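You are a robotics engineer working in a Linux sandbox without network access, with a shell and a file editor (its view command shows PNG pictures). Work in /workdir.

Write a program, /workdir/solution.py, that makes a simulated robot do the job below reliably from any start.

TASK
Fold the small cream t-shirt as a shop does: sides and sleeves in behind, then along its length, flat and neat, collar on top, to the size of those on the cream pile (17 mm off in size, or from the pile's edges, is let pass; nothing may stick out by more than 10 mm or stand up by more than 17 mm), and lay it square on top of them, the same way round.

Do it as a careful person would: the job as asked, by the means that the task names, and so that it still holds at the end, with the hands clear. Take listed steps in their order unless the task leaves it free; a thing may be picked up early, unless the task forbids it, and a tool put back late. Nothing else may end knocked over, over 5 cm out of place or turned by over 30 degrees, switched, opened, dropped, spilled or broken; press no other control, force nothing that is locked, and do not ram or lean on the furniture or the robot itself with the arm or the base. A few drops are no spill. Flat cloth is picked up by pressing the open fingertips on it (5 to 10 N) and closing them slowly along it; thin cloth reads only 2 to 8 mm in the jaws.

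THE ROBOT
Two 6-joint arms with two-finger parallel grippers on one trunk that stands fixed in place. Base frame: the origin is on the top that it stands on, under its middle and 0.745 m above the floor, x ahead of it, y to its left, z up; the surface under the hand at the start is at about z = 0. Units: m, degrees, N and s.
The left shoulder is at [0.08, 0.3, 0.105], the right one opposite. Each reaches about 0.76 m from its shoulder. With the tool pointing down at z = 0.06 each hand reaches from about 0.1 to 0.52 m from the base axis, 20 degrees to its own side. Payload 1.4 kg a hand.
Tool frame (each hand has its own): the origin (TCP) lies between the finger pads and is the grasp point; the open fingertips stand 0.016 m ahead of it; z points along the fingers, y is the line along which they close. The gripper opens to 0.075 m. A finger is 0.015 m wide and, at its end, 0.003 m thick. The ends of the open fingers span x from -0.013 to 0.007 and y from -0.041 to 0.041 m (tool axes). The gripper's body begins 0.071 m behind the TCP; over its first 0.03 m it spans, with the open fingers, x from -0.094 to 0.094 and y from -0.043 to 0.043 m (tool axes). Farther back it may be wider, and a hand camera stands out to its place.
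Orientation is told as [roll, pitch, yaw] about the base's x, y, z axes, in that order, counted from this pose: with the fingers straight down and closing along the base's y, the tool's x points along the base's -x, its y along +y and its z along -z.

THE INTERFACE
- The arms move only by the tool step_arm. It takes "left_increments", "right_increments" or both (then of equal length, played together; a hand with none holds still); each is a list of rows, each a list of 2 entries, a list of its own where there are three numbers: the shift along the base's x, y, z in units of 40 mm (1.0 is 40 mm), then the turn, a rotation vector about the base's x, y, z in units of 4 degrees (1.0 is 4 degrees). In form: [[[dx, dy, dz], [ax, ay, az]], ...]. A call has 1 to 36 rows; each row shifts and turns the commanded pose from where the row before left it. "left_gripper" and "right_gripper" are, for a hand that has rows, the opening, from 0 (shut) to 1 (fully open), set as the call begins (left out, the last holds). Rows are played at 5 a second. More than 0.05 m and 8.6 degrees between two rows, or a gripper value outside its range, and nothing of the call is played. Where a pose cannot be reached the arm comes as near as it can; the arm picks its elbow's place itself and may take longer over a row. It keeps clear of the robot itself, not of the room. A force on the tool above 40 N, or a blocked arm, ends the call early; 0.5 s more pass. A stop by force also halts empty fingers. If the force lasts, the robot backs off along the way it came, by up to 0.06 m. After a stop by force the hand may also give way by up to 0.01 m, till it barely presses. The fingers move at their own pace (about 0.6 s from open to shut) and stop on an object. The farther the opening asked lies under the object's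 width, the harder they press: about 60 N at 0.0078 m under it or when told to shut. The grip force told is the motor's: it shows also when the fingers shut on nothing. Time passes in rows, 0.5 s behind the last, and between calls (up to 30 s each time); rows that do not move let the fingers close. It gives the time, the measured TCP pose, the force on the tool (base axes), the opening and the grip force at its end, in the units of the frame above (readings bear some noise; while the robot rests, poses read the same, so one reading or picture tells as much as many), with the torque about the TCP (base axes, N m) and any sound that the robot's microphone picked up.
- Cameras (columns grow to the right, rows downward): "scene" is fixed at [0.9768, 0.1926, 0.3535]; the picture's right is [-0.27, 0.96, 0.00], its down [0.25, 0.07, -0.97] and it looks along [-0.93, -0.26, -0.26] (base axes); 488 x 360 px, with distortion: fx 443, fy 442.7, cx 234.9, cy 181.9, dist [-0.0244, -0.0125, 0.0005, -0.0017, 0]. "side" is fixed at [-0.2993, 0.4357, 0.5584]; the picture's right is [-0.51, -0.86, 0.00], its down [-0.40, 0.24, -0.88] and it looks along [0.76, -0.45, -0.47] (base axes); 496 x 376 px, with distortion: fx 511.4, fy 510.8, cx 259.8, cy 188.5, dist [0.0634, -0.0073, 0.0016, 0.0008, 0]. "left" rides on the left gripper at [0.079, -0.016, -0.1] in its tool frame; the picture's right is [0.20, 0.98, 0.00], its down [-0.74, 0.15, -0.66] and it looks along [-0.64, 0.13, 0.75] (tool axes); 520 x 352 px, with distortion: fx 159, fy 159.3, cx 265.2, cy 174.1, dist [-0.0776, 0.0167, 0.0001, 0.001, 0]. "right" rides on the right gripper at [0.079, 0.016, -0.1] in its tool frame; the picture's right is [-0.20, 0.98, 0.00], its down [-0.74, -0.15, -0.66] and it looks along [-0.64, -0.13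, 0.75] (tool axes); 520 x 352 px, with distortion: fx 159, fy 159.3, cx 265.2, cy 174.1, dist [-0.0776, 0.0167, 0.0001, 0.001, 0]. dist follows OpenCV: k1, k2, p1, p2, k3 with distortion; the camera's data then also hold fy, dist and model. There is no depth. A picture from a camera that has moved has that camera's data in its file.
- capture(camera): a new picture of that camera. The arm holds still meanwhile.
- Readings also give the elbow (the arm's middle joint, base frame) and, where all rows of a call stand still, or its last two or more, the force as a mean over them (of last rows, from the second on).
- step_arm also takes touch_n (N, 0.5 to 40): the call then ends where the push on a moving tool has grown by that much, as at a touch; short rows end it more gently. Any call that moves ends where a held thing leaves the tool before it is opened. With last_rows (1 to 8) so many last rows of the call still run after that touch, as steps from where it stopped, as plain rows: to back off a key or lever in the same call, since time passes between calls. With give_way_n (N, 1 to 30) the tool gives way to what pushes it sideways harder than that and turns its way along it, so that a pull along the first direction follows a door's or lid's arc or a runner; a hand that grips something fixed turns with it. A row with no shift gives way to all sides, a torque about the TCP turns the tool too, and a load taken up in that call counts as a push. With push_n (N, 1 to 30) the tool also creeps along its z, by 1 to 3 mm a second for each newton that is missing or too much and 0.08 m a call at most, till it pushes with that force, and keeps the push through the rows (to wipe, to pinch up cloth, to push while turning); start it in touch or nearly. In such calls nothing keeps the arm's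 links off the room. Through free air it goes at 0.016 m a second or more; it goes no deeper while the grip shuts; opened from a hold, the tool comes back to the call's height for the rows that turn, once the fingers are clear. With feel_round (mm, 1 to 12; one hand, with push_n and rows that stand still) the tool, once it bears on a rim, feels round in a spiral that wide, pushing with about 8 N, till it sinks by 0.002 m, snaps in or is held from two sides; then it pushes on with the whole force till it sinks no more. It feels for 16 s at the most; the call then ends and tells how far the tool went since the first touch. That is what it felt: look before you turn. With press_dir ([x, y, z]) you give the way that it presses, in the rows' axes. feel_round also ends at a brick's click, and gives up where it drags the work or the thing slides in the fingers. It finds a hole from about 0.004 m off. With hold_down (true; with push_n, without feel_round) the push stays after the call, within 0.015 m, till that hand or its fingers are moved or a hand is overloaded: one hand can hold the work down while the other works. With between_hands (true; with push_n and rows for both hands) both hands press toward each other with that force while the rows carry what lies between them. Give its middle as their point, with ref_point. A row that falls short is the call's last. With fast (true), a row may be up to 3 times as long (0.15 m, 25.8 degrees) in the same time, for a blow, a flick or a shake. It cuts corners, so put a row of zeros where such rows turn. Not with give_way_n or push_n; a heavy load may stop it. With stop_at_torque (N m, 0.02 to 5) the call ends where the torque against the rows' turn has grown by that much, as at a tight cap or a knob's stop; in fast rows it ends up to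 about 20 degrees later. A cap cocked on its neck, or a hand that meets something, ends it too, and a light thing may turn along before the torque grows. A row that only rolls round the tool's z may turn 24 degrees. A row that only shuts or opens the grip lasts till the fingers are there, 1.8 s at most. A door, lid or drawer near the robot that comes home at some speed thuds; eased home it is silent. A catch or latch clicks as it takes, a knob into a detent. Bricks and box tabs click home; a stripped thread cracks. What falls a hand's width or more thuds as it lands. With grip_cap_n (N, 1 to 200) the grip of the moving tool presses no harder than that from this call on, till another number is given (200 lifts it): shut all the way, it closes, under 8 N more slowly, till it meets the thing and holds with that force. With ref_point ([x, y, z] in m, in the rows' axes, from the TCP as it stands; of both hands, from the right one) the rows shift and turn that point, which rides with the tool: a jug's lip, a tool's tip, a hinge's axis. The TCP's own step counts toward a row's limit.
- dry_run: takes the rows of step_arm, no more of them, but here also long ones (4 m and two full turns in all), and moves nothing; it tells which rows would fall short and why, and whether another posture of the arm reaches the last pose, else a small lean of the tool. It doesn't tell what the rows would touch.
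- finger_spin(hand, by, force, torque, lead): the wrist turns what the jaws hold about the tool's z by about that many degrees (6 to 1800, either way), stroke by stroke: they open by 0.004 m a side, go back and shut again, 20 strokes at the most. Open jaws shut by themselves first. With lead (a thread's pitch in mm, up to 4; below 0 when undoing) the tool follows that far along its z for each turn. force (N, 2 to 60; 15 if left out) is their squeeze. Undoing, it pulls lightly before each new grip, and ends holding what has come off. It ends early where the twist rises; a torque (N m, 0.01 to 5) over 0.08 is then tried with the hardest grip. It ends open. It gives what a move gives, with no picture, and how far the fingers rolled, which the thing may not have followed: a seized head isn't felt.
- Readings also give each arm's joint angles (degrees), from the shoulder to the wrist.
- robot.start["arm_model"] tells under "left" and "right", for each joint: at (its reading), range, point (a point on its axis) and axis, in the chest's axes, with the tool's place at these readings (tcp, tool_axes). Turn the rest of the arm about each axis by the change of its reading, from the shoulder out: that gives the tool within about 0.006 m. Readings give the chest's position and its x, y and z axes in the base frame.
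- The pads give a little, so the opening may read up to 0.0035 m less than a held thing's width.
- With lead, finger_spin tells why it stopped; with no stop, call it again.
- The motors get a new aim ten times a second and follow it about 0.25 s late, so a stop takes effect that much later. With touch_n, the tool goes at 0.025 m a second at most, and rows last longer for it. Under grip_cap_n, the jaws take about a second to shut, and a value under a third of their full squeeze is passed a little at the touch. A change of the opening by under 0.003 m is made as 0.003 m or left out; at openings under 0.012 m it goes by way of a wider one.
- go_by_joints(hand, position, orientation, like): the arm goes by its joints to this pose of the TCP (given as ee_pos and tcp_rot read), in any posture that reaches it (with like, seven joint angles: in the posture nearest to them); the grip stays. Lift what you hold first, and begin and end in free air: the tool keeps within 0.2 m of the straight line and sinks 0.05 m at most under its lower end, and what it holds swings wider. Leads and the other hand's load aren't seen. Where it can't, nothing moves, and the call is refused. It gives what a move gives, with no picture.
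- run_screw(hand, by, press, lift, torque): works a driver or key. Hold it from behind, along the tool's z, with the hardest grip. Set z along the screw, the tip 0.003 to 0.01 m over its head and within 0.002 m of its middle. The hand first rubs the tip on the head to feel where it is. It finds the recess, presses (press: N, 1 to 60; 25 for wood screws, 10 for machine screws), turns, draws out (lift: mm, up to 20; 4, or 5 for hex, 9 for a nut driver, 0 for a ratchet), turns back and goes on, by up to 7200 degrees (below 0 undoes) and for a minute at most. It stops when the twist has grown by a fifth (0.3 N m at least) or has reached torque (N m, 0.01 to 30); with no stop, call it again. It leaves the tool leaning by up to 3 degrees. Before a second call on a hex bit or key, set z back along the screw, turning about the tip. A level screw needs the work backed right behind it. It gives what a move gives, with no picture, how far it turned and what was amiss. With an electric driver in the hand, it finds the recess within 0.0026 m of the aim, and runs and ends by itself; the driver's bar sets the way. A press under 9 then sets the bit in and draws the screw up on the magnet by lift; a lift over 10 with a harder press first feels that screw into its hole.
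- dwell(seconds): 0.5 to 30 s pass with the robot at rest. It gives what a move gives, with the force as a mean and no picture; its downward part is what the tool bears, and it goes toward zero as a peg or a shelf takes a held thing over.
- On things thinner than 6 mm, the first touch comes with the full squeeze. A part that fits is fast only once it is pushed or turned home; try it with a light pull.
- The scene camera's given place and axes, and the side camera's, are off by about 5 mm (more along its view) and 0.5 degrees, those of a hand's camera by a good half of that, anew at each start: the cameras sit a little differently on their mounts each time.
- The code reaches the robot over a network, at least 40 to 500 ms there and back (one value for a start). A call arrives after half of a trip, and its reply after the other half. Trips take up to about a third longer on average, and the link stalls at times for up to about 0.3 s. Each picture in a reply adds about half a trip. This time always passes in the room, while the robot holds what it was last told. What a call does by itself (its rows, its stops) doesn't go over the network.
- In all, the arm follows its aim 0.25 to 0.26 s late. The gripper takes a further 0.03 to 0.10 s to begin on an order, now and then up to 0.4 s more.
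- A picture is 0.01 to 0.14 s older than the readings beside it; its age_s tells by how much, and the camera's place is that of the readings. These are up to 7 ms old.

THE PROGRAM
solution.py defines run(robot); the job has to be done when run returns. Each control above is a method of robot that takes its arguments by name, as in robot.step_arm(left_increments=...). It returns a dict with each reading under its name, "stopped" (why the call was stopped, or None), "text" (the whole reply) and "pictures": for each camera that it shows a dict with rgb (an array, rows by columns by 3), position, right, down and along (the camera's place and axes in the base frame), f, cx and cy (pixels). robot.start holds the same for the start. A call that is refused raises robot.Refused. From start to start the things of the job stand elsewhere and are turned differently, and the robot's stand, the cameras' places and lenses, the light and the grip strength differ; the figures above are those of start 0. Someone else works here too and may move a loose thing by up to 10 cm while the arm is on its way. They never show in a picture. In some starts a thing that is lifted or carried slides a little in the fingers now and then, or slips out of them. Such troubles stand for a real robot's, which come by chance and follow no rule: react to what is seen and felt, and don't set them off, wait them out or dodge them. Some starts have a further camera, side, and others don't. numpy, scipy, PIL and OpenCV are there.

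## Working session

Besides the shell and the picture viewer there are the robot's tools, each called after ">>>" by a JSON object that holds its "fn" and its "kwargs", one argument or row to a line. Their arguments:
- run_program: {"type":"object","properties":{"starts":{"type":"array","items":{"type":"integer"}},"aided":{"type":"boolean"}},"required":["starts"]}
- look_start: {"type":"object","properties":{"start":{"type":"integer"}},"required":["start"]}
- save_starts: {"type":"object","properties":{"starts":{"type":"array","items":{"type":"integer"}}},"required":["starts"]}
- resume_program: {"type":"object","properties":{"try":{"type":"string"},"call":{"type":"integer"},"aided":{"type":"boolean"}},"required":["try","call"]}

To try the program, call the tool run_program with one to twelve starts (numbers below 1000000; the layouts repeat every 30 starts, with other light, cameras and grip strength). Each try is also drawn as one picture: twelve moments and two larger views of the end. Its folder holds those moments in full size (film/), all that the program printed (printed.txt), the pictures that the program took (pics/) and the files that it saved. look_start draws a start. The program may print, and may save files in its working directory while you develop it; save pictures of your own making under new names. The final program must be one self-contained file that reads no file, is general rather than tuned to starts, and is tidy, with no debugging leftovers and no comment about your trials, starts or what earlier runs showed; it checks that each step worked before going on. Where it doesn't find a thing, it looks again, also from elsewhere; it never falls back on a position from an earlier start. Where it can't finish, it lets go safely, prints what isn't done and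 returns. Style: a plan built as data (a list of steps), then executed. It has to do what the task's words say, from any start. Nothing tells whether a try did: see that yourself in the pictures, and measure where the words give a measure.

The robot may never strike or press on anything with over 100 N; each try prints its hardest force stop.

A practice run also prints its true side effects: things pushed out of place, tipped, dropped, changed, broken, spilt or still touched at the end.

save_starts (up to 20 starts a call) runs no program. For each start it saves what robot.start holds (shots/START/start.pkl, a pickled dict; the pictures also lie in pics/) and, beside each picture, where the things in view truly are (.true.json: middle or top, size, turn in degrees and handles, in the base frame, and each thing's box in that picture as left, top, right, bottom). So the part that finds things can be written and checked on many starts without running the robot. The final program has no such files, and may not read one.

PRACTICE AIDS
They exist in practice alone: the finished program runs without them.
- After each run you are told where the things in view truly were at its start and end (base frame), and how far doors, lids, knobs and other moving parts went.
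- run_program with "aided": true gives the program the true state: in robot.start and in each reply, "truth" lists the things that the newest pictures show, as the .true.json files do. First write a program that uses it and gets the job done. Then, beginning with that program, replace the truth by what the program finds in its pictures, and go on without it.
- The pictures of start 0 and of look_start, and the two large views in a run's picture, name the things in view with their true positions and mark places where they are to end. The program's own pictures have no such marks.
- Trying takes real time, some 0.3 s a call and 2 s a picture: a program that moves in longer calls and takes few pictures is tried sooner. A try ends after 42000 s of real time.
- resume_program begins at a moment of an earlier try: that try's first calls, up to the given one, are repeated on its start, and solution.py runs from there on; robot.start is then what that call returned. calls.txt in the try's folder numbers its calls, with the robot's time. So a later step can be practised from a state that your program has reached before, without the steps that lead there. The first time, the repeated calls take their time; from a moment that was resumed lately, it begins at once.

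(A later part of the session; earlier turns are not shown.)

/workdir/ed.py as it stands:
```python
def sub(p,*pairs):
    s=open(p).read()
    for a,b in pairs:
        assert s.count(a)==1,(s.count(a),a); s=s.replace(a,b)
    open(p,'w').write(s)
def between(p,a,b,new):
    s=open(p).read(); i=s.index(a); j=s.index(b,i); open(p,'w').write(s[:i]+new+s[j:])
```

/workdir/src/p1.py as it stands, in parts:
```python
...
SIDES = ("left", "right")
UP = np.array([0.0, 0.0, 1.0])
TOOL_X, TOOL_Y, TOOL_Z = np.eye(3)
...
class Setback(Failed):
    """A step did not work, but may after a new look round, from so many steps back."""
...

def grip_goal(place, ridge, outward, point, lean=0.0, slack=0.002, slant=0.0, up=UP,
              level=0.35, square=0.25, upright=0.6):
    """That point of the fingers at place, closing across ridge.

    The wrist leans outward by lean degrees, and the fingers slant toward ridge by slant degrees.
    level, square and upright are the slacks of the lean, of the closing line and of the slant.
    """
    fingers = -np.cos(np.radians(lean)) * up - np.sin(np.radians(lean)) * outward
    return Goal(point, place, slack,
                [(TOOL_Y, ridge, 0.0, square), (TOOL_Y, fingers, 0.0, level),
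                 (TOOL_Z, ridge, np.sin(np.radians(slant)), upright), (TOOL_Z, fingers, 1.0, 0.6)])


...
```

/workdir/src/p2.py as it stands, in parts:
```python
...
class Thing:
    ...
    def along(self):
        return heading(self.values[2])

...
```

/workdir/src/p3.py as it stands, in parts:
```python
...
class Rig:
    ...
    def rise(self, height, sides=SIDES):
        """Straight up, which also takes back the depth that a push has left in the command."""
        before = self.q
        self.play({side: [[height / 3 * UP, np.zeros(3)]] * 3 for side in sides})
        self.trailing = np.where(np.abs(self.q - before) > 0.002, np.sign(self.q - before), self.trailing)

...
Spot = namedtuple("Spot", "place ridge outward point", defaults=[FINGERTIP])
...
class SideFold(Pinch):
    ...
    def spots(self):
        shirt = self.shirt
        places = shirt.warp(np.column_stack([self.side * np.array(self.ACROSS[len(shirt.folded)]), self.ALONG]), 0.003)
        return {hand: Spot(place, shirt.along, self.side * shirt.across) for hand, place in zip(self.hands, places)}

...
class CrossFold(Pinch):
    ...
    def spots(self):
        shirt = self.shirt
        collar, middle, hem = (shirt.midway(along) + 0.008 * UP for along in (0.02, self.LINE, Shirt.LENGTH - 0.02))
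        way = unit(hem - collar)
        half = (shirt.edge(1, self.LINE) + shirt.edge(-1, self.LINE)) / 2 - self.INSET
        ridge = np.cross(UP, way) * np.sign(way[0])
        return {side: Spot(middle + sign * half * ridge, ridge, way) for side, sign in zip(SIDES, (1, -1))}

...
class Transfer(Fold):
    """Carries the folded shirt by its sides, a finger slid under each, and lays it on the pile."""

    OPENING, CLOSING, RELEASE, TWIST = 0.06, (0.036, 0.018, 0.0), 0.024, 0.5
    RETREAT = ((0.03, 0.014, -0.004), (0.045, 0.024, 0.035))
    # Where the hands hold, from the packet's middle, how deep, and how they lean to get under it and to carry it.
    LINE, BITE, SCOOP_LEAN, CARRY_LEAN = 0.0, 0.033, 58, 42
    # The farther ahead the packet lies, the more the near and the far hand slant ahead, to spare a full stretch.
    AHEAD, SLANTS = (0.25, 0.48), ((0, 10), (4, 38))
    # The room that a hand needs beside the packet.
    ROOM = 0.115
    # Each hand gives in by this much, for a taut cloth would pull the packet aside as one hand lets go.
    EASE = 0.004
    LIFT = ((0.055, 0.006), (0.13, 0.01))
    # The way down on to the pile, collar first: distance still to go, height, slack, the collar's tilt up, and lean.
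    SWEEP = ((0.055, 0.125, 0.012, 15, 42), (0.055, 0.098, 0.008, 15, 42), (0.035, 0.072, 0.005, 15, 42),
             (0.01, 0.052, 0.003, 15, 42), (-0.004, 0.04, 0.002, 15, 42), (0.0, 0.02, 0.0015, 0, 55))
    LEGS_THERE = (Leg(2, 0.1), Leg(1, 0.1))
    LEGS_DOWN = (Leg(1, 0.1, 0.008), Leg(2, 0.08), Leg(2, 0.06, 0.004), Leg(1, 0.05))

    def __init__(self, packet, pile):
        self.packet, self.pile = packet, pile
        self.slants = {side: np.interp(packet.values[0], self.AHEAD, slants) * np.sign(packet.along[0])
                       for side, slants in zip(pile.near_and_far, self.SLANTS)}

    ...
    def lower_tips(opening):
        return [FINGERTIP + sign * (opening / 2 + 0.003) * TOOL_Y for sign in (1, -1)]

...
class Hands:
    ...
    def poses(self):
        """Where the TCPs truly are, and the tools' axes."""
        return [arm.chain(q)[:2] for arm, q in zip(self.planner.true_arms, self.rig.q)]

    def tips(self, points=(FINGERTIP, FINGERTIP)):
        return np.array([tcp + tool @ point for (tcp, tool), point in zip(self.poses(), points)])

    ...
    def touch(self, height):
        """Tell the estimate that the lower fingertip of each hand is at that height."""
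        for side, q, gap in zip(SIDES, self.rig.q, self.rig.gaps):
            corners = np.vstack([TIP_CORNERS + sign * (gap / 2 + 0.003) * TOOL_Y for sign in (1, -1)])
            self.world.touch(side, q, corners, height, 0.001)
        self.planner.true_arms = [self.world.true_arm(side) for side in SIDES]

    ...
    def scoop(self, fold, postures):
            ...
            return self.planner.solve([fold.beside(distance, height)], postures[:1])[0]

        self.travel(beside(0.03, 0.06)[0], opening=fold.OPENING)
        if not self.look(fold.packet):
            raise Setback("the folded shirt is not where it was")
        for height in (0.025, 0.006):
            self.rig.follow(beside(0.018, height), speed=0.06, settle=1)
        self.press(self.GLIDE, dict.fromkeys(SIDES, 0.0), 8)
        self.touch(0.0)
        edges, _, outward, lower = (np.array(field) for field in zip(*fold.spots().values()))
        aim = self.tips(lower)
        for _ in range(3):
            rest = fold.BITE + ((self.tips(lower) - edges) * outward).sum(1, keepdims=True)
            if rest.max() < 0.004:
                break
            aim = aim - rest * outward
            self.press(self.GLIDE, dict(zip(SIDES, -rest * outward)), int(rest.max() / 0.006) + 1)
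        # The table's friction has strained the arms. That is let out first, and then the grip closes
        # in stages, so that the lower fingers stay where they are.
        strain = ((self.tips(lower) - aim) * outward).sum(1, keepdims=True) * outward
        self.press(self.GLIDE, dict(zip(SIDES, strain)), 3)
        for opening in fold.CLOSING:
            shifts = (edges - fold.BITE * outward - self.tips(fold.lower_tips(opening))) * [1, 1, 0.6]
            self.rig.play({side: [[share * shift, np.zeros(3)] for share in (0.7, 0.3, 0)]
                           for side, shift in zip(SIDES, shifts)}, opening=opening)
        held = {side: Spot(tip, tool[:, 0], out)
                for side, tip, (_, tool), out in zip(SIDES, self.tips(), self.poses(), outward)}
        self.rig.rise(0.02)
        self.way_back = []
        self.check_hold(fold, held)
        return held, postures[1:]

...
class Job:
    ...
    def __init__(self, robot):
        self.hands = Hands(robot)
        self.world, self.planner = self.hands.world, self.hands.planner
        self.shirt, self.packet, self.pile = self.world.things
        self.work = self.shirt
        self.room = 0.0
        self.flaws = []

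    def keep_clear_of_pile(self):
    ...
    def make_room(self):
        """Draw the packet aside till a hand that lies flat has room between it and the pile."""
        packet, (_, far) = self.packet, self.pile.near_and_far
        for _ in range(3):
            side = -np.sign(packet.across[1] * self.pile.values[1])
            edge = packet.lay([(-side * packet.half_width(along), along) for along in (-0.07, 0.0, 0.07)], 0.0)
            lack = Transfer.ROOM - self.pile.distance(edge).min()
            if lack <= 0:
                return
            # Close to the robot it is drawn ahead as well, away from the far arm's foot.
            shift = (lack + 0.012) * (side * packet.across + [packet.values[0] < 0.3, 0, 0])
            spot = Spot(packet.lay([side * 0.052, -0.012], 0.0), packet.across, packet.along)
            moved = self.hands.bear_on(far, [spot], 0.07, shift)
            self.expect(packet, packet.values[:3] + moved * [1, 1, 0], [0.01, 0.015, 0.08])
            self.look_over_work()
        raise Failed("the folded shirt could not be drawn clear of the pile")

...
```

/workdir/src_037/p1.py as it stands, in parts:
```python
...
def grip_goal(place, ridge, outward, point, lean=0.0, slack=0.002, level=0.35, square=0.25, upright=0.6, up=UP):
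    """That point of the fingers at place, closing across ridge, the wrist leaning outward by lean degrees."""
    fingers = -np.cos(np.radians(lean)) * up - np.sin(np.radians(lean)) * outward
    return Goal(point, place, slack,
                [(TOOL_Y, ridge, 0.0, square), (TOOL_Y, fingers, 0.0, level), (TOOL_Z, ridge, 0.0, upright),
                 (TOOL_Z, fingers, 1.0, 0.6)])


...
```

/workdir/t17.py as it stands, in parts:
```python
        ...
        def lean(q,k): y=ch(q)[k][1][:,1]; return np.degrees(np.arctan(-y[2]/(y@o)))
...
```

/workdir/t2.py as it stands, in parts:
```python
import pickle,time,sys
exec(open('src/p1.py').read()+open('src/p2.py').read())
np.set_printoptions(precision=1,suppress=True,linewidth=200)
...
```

```bash
cd /workdir && export OMP_NUM_THREADS=1 OPENBLAS_NUM_THREADS=1 && python - <<'E'
from ed import *
sub('src/p1.py',('slack=0.002, slant=0.0, up=UP','slack=0.002, slant=(0.0, 0.0), up=UP'),
('''    """That point of the fingers at place, closing across ridge.

    The wrist leans outward by lean degrees, and the fingers slant toward ridge by slant degrees.
    level, square and upright are the slacks of the lean, of the closing line and of the slant.
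''','''    """That point of the fingers at place, closing across ridge, the wrist leaning outward by lean degrees.

    slant is how far the closing line and the fingers point along ridge. square and upright are
    the slacks of these two, and level is that of the lean.
'''),
('''[(TOOL_Y, ridge, 0.0, square), (TOOL_Y, fingers, 0.0, level),
                 (TOOL_Z, ridge, np.sin(np.radians(slant)), upright), (TOOL_Z''','''[(TOOL_Y, ridge, slant[0], square), (TOOL_Y, fingers, 0.0, level),
                 (TOOL_Z, ridge, slant[1], upright), (TOOL_Z'''))
sub('src/p3.py',
('''{side: np.interp(packet.values[0], self.AHEAD, slants) * np.sign(packet.along[0])
''','''{side: (0.0, np.interp(packet.values[0], self.AHEAD, slants) * np.sign(packet.along[0]))
'''),
('((0, 10), (4, 38))','((0.0, 0.17), (0.07, 0.57))'),
('''        held = {side: Spot(tip, tool[:, 0], out)
                for side, tip, (_, tool), out in zip(SIDES, self.tips(), self.poses(), outward)}
''','''        held = {side: Spot(*fields) for side, *fields in zip(SIDES, self.tips(), ridges, outward)}
        fold.slants = {side: held[side].ridge @ tool[:, 1:] for side, (_, tool) in zip(SIDES, self.poses())}
'''),('edges, _, outward, lower =','edges, ridges, outward, lower ='))
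E
timeout 570 python sim.py v/o.pkl 6 16 17 0 20 29 12 15 10 11 28 18
```

```text
6 aa13@3 self8@10 lim4@10 at 331,-99 gap9 58+0-3 58-0-13 |e0 26+2+1 44-1-12 > 31-0-4 46+1-15
16 aa16@1 self10@7 lim4@10 at 316,-89 gap11 58+0-3 58-0-10 |e0 41+1-2 44-1-9 > 44-1-4 46+1-11
17 aa15@1 self10@10 lim4@3 at 303,-73 gap40 58+0-2 58-0-6 |e0 32+0-1 48-2-5 > 27-1-5 52+1-9
0 aa14@3 self65@1 lim4@10 at 545,37 gap24 58+0+35 58-0+10 |e0 42+1+36 29-0+17 > 41-2+32 30+1+8
20 aa16@3 self74@1 lim4@3 at 514,121 gap45 58+0+35 58-0+10 |e0 40+1+36 46-1+11 > 39-2+32 47+1+7
29 aa20@3 self54@1 lim4@3 at 522,90 gap47 58+0+35 58-0+10 |e0 44+2+37 40-1+11 > 43-2+32 42+1+7
12 aa16@3 self57@1 lim3@10 at 521,22 gap81 58+0+35 58-0+10 |e0 40+1+36 11-0+13 > 38-2+33 10+0+6
15 aa16@3 self52@1 lim4@10 at 499,19 gap63 58+0+35 58-0+10 |e0 43+2+36 8-0+13 > 41-2+32 8-0+7
10 aa21@1 self33@7 lim4@3 at 233,9 gap33 58+0-0 57+1+12 |e0 10-0+2 71-1+6 > 9-1-2 73+2+5
11 aa16@3 self38@7 lim4@3 at 231,4 gap17 58+0-0 57-0+9 |e0 16-0+1 76-1-7 > 13-1-3 77+2-9
28 aa14@1 self29@7 lim4@10 at 230,-14 gap35 57-0+9 58-0-3 |e0 16-1+10 66-1-17 > 10-2+5 68+2-19
18 aa15@3 self14@7 lim3@10 at 229,-9 gap45 58+0+5 58-0+2 |e0 5-0+7 47-1+3 > 6-1+3 49+1+1
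```

```bash
cd /workdir && python - <<'E'
from ed import *
sub('src/p3.py',
('''        self.touch(0.0)
        edges, ridges, outward, lower = (np.array(field) for field in zip(*fold.spots().values()))
''','''        if self.tips(fold.lower_tips(fold.OPENING))[:, 2].max() > 0.013:
            self.rig.rise(0.08)
            raise Setback("a hand found no room beside the shirt", steps_back=1)
        self.touch(0.0)
        edges, ridges, outward, lower = (np.array(field) for field in zip(*fold.spots().values()))
'''),
('''    # The room that a hand needs beside the packet.
    ROOM = 0.115
''',''),
('lack = Transfer.ROOM -','lack = clearance -'),
('''        packet, (_, far) = self.packet, self.pile.near_and_far
''','''        packet, (_, far), clearance = self.packet, self.pile.near_and_far, next(self.clearances)
'''),
('''        self.room = 0.0
''','''        self.room = 0.0
        self.clearances = itertools.count(0.115, 0.02)
'''),
('till a hand that lies flat has room between it and the pile."""','till a hand has room between it and the pile; more room each time it is asked."""'))
E
./build.sh
```

```text
(no output)
```

>>> {"fn": "run_program", "kwargs": {
  "starts": [44,66,46,80,59,60,45,41],
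  "aided": true
}}

```text
start 44: the program ran to its end; ended at 203 s after 122 calls; force stops 0; side effects: print tee is still touched; picture: runs/038_start44/film.png
truly, at the start (base frame, m): small cream t-shirt middle [0.412, -0.131, 0.002], its own corners (two of the hem, then the upper outer ends) [[0.183, 0.039, 0.002], [0.178, -0.294, 0.002], [0.522, -0.385, 0.003], [0.531, 0.119, 0.003]], the middle of its top edge [0.615, -0.134, 0.002], 100% lying open; folded cream t-shirt middle [0.277, 0.236, 0.031], turned -93.0 degrees; folded cream t-shirt middle [0.275, 0.224, 0.01], turned -95.0 degrees; paper offcut middle [0.28, -0.58, 0.015], its own corners [[0.223, -0.545, 0.015], [0.218, -0.605, 0.015], [0.337, -0.615, 0.015], [0.342, -0.555, 0.015]], 100% lying open; desk fan middle [0.702, -0.595, 0.215], turned -20.0 degrees
truly, at the end (base frame, m): small cream t-shirt middle [0.216, 0.006, 0.013], its own corners (two of the hem, then the upper outer ends) [[0.268, -0.005, 0.006], [0.266, -0.025, 0.006], [0.281, 0.023, 0.011], [0.276, -0.037, 0.001]], the middle of its top edge [0.342, -0.002, 0.002], 28% lying open; folded cream t-shirt middle [0.277, 0.236, 0.031], turned -93.0 degrees; folded cream t-shirt middle [0.275, 0.224, 0.01], turned -95.0 degrees
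go
    return self.rig.follow(self.planner.solve(waypoints, np.array([self.rig.q] * len(waypoints)))[0], 0.12)
           ~~~~~~~~~~~~~~~^^^^^^^^^^^^^^^^^^^^^^^^^^^^^^^^^^^^^^^^^^^^^^^^^^^^^^^^^^^^^^^^^^^^^^^^^^^^^^^^^
  File "solution.py", line 1577, in f
    if after: after(self, r, *a, **k)
              ~~~~~^^^^^^^^^^^^^^^^^^
TypeError: _follow() takes 3 positional arguments but 4 were given

start 66: the program ran to its end; ended at 199 s after 113 calls; force stops 0; side effects: print tee is still touched; picture: runs/038_start66/film.png
truly, at the start (base frame, m): small cream t-shirt middle [0.44, -0.145, 0.002], its own corners (two of the hem, then the upper outer ends) [[0.22, 0.036, 0.002], [0.198, -0.296, 0.002], [0.537, -0.405, 0.003], [0.572, 0.099, 0.003]], the middle of its top edge [0.643, -0.159, 0.002], 100% lying open; folded cream t-shirt middle [0.252, 0.23, 0.031], turned -81.0 degrees; folded cream t-shirt middle [0.254, 0.227, 0.01], turned -83.0 degrees; paper offcut middle [0.28, -0.58, 0.015], its own corners [[0.223, -0.545, 0.015], [0.218, -0.605, 0.015], [0.337, -0.615, 0.015], [0.342, -0.555, 0.015]], 100% lying open; desk fan middle [0.702, -0.595, 0.215], turned -20.0 degrees
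truly, at the end (base frame, m): small cream t-shirt middle [0.223, 0.017, 0.015], its own corners (two of the hem, then the upper outer ends) [[0.263, 0.024, 0.014], [0.25, -0.017, 0.009], [0.291, 0.04, 0.006], [0.274, -0.046, 0.001]], the middle of its top edge [0.347, -0.013, 0.002], 27% lying open; folded cream t-shirt middle [0.252, 0.23, 0.031], turned -81.0 degrees; folded cream t-shirt middle [0.254, 0.227, 0.01], turned -83.0 degrees
go
    return self.rig.follow(self.planner.solve(waypoints, np.array([self.rig.q] * len(waypoints)))[0], 0.12)
           ~~~~~~~~~~~~~~~^^^^^^^^^^^^^^^^^^^^^^^^^^^^^^^^^^^^^^^^^^^^^^^^^^^^^^^^^^^^^^^^^^^^^^^^^^^^^^^^^
  File "solution.py", line 1577, in f
    if after: after(self, r, *a, **k)
              ~~~~~^^^^^^^^^^^^^^^^^^
TypeError: _follow() takes 3 positional arguments but 4 were given

start 46: the program ran to its end; ended at 266 s after 143 calls; force stops 0; side effects: print tee is still touched; picture: runs/038_start46/film.png
truly, at the start (base frame, m): small cream t-shirt middle [0.427, -0.122, 0.002], its own corners (two of the hem, then the upper outer ends) [[0.19, 0.037, 0.002], [0.202, -0.296, 0.002], [0.551, -0.37, 0.003], [0.533, 0.134, 0.003]], the middle of its top edge [0.63, -0.115, 0.002], 100% lying open; folded cream t-shirt middle [0.279, 0.221, 0.031], turned -94.0 degrees; folded cream t-shirt middle [0.277, 0.209, 0.01], turned -97.0 degrees; paper offcut middle [0.28, -0.58, 0.015], its own corners [[0.223, -0.545, 0.015], [0.218, -0.605, 0.015], [0.337, -0.615, 0.015], [0.342, -0.555, 0.015]], 100% lying open; desk fan middle [0.702, -0.595, 0.215], turned -20.0 degrees
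truly, at the end (base frame, m): small cream t-shirt middle [0.208, 0.025, 0.014], its own corners (two of the hem, then the upper outer ends) [[0.237, 0.01, 0.016], [0.245, -0.034, 0.005], [0.281, 0.073, 0.005], [0.263, -0.044, 0.001]], the middle of its top edge [0.343, 0.019, 0.002], 30% lying open; folded cream t-shirt middle [0.29, 0.218, 0.031], turned -95.0 degrees; folded cream t-shirt middle [0.288, 0.206, 0.01], turned -97.0 degrees
trouble 7 the cloth did not stay in the fingers
go
    return self.rig.follow(self.planner.solve(waypoints, np.array([self.rig.q] * len(waypoints)))[0], 0.12)
           ~~~~~~~~~~~~~~~^^^^^^^^^^^^^^^^^^^^^^^^^^^^^^^^^^^^^^^^^^^^^^^^^^^^^^^^^^^^^^^^^^^^^^^^^^^^^^^^^
  File "solution.py", line 1577, in f
    if after: after(self, r, *a, **k)
              ~~~~~^^^^^^^^^^^^^^^^^^
TypeError: _follow() takes 3 positional arguments but 4 were given

start 80: the program ran to its end; ended at 192 s after 115 calls; force stops 0; side effects: print tee is still touched; picture: runs/038_start80/film.png
truly, at the start (base frame, m): small cream t-shirt middle [0.318, 0.12, 0.002], its own corners (two of the hem, then the upper outer ends) [[0.559, -0.033, 0.002], [0.539, 0.299, 0.002], [0.189, 0.365, 0.003], [0.218, -0.139, 0.003]], the middle of its top edge [0.115, 0.108, 0.002], 100% lying open; folded cream t-shirt middle [0.466, -0.206, 0.031], turned 74.0 degrees; folded cream t-shirt middle [0.471, -0.198, 0.01], turned 71.0 degrees; paper offcut middle [0.42, 0.58, 0.015], its own corners [[0.477, 0.545, 0.015], [0.482, 0.605, 0.015], [0.363, 0.615, 0.015], [0.358, 0.555, 0.015]], 100% lying open; blank watercolour sheet middle [0.405, 0.73, 0.015], its own corners [[0.495, 0.675, 0.015], [0.489, 0.794, 0.015], [0.315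, 0.785, 0.015], [0.321, 0.666, 0.015]], 100% lying open
truly, at the end (base frame, m): small cream t-shirt middle [0.574, 0.038, 0.015], its own corners (two of the hem, then the upper outer ends) [[0.517, 0.013, 0.001], [0.509, 0.055, 0.004], [0.511, -0.027, 0.018], [0.497, 0.086, 0.001]], the middle of its top edge [0.45, 0.022, 0.002], 27% lying open; folded cream t-shirt middle [0.466, -0.206, 0.031], turned 74.0 degrees; folded cream t-shirt middle [0.471, -0.198, 0.01], turned 71.0 degrees
go
    return self.rig.follow(self.planner.solve(waypoints, np.array([self.rig.q] * len(waypoints)))[0], 0.12)
           ~~~~~~~~~~~~~~~^^^^^^^^^^^^^^^^^^^^^^^^^^^^^^^^^^^^^^^^^^^^^^^^^^^^^^^^^^^^^^^^^^^^^^^^^^^^^^^^^
  File "solution.py", line 1577, in f
    if after: after(self, r, *a, **k)
              ~~~~~^^^^^^^^^^^^^^^^^^
TypeError: _follow() takes 3 positional arguments but 4 were given

start 59: the program ran to its end; ended at 182 s after 117 calls; force stops 0; side effects: print tee is still touched; picture: runs/038_start59/film.png
truly, at the start (base frame, m): small cream t-shirt middle [0.317, 0.123, 0.002], its own corners (two of the hem, then the upper outer ends) [[0.563, -0.021, 0.002], [0.532, 0.31, 0.002], [0.18, 0.364, 0.003], [0.226, -0.138, 0.003]], the middle of its top edge [0.115, 0.105, 0.002], 100% lying open; folded cream t-shirt middle [0.471, -0.245, 0.031], turned 66.0 degrees; folded cream t-shirt middle [0.477, -0.243, 0.01], turned 63.0 degrees; paper offcut middle [0.42, 0.58, 0.015], its own corners [[0.477, 0.545, 0.015], [0.482, 0.605, 0.015], [0.363, 0.615, 0.015], [0.358, 0.555, 0.015]], 100% lying open; blank watercolour sheet middle [0.405, 0.73, 0.015], its own corners [[0.495, 0.675, 0.015], [0.489, 0.794, 0.015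], [0.315, 0.785, 0.015], [0.321, 0.666, 0.015]], 100% lying open
truly, at the end (base frame, m): small cream t-shirt middle [0.568, 0.003, 0.013], its own corners (two of the hem, then the upper outer ends) [[0.54, -0.015, 0.015], [0.5, 0.02, 0.003], [0.514, -0.05, 0.009], [0.491, 0.048, 0.001]], the middle of its top edge [0.441, -0.018, 0.002], 27% lying open; folded cream t-shirt middle [0.471, -0.245, 0.031], turned 66.0 degrees; folded cream t-shirt middle [0.477, -0.243, 0.01], turned 63.0 degrees
go
    return self.rig.follow(self.planner.solve(waypoints, np.array([self.rig.q] * len(waypoints)))[0], 0.12)
           ~~~~~~~~~~~~~~~^^^^^^^^^^^^^^^^^^^^^^^^^^^^^^^^^^^^^^^^^^^^^^^^^^^^^^^^^^^^^^^^^^^^^^^^^^^^^^^^^
  File "solution.py", line 1577, in f
    if after: after(self, r, *a, **k)
              ~~~~~^^^^^^^^^^^^^^^^^^
TypeError: _follow() takes 3 positional arguments but 4 were given

start 60: the program ran to its end; ended at 211 s after 122 calls; force stops 0; side effects: print tee is still touched; picture: runs/038_start60/film.png
truly, at the start (base frame, m): small cream t-shirt middle [0.342, 0.164, 0.002], its own corners (two of the hem, then the upper outer ends) [[0.579, 0.005, 0.002], [0.567, 0.338, 0.002], [0.22, 0.412, 0.003], [0.236, -0.092, 0.003]], the middle of its top edge [0.139, 0.157, 0.002], 100% lying open; folded cream t-shirt middle [0.495, -0.275, 0.031], turned 85.0 degrees; folded cream t-shirt middle [0.497, -0.262, 0.01], turned 82.0 degrees; paper offcut middle [0.42, 0.58, 0.015], its own corners [[0.477, 0.545, 0.015], [0.482, 0.605, 0.015], [0.363, 0.615, 0.015], [0.358, 0.555, 0.015]], 100% lying open; blank watercolour sheet middle [0.405, 0.73, 0.015], its own corners [[0.495, 0.675, 0.015], [0.489, 0.794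, 0.015], [0.315, 0.785, 0.015], [0.321, 0.666, 0.015]], 100% lying open
truly, at the end (base frame, m): small cream t-shirt middle [0.597, 0.025, 0.013], its own corners (two of the hem, then the upper outer ends) [[0.556, 0.0, 0.013], [0.556, 0.047, 0.012], [0.543, -0.034, 0.011], [0.526, 0.08, 0.001]], the middle of its top edge [0.468, 0.025, 0.002], 29% lying open; folded cream t-shirt middle [0.495, -0.275, 0.031], turned 85.0 degrees; folded cream t-shirt middle [0.497, -0.262, 0.01], turned 82.0 degrees
go
    return self.rig.follow(self.planner.solve(waypoints, np.array([self.rig.q] * len(waypoints)))[0], 0.12)
           ~~~~~~~~~~~~~~~^^^^^^^^^^^^^^^^^^^^^^^^^^^^^^^^^^^^^^^^^^^^^^^^^^^^^^^^^^^^^^^^^^^^^^^^^^^^^^^^^
  File "solution.py", line 1577, in f
    if after: after(self, r, *a, **k)
              ~~~~~^^^^^^^^^^^^^^^^^^
TypeError: _follow() takes 3 positional arguments but 4 were given

start 45: the program ran to its end; ended at 318 s after 177 calls; force stops 0; side effects: print tee is still touched; picture: runs/038_start45/film.png
truly, at the start (base frame, m): small cream t-shirt middle [0.297, 0.062, 0.002], its own corners (two of the hem, then the upper outer ends) [[0.529, -0.103, 0.002], [0.528, 0.23, 0.002], [0.181, 0.314, 0.003], [0.184, -0.191, 0.003]], the middle of its top edge [0.094, 0.061, 0.002], 100% lying open; folded cream t-shirt middle [0.403, -0.365, 0.031], turned 84.0 degrees; folded cream t-shirt middle [0.406, -0.351, 0.01], turned 81.0 degrees; paper offcut middle [0.37, 0.53, 0.015], its own corners [[0.427, 0.495, 0.015], [0.432, 0.555, 0.015], [0.313, 0.565, 0.015], [0.308, 0.505, 0.015]], 100% lying open; blank watercolour sheet middle [0.355, 0.68, 0.015], its own corners [[0.445, 0.625, 0.015], [0.439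, 0.744, 0.015], [0.265, 0.735, 0.015], [0.271, 0.616, 0.015]], 100% lying open
truly, at the end (base frame, m): small cream t-shirt middle [0.402, -0.378, 0.058], its own corners (two of the hem, then the upper outer ends) [[0.331, -0.424, 0.048], [0.361, -0.36, 0.051], [0.329, -0.414, 0.066], [0.342, -0.319, 0.056]], the middle of its top edge [0.304, -0.368, 0.047], 25% lying open; folded cream t-shirt middle [0.403, -0.365, 0.031], turned 84.0 degrees; folded cream t-shirt middle [0.406, -0.351, 0.01], turned 81.0 degrees; paper offcut middle [0.37, 0.53, 0.015], its own corners [[0.427, 0.495, 0.015], [0.432, 0.555, 0.015], [0.313, 0.565, 0.015], [0.308, 0.505, 0.015]], 100% lying open
go
    return self.rig.follow(self.planner.solve(waypoints, np.array([self.rig.q] * len(waypoints)))[0], 0.12)
           ~~~~~~~~~~~~~~~^^^^^^^^^^^^^^^^^^^^^^^^^^^^^^^^^^^^^^^^^^^^^^^^^^^^^^^^^^^^^^^^^^^^^^^^^^^^^^^^^
  File "solution.py", line 1577, in f
    if after: after(self, r, *a, **k)
              ~~~~~^^^^^^^^^^^^^^^^^^
TypeError: _follow() takes 3 positional arguments but 4 were given

start 41: the program ran to its end; ended at 224 s after 114 calls; force stops 0; side effects: print tee is still touched; picture: runs/038_start41/film.png
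truly, at the start (base frame, m): small cream t-shirt middle [0.363, -0.091, 0.002], its own corners (two of the hem, then the upper outer ends) [[0.126, 0.068, 0.002], [0.137, -0.264, 0.002], [0.486, -0.339, 0.003], [0.47, 0.165, 0.003]], the middle of its top edge [0.566, -0.084, 0.002], 100% lying open; folded cream t-shirt middle [0.401, 0.331, 0.031], turned -70.0 degrees; folded cream t-shirt middle [0.403, 0.325, 0.01], turned -73.0 degrees; paper offcut middle [0.23, -0.53, 0.015], its own corners [[0.173, -0.495, 0.015], [0.168, -0.555, 0.015], [0.287, -0.565, 0.015], [0.292, -0.505, 0.015]], 100% lying open; desk fan middle [0.652, -0.545, 0.215], turned -20.0 degrees; desk fan speed dial middle [0.628, -0.611, 0.062], turned to 0.0 degrees (shut 0.0, open 120.0); desk fan vanes middle [0.637, -0.585, 0.28], turned to 0.0 degrees (shut 0.0, open 180.0); blank watercolour sheet middle [0.245, -0.68, 0.015], its own corners [[0.155, -0.625, 0.015], [0.161, -0.744, 0.015], [0.335, -0.735, 0.015], [0.329, -0.616, 0.015]], 100% lying open
truly, at the end (base frame, m): small cream t-shirt middle [0.205, 0.002, 0.012], its own corners (two of the hem, then the upper outer ends) [[0.279, 0.034, 0.005], [0.242, -0.034, 0.011], [0.272, 0.039, 0.015], [0.259, -0.04, 0.004]], the middle of its top edge [0.329, -0.01, 0.002], 30% lying open; folded cream t-shirt middle [0.401, 0.331, 0.031], turned -70.0 degrees; folded cream t-shirt middle [0.403, 0.325, 0.01], turned -73.0 degrees
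truly, parts that move: desk fan speed dial turns from 0 (shut) to 120 (open) degrees: 0 at the start, 0 to 0 on the way, 0 at the end; desk fan vanes turns from 0 (shut) to 180 (open) degrees: 0 at the start, 0 to 0 on the way, 0 at the end
go
    return self.rig.follow(self.planner.solve(waypoints, np.array([self.rig.q] * len(waypoints)))[0], 0.12)
           ~~~~~~~~~~~~~~~^^^^^^^^^^^^^^^^^^^^^^^^^^^^^^^^^^^^^^^^^^^^^^^^^^^^^^^^^^^^^^^^^^^^^^^^^^^^^^^^^
  File "solution.py", line 1577, in f
    if after: after(self, r, *a, **k)
              ~~~~~^^^^^^^^^^^^^^^^^^
TypeError: _follow() takes 3 positional arguments but 4 were given
```

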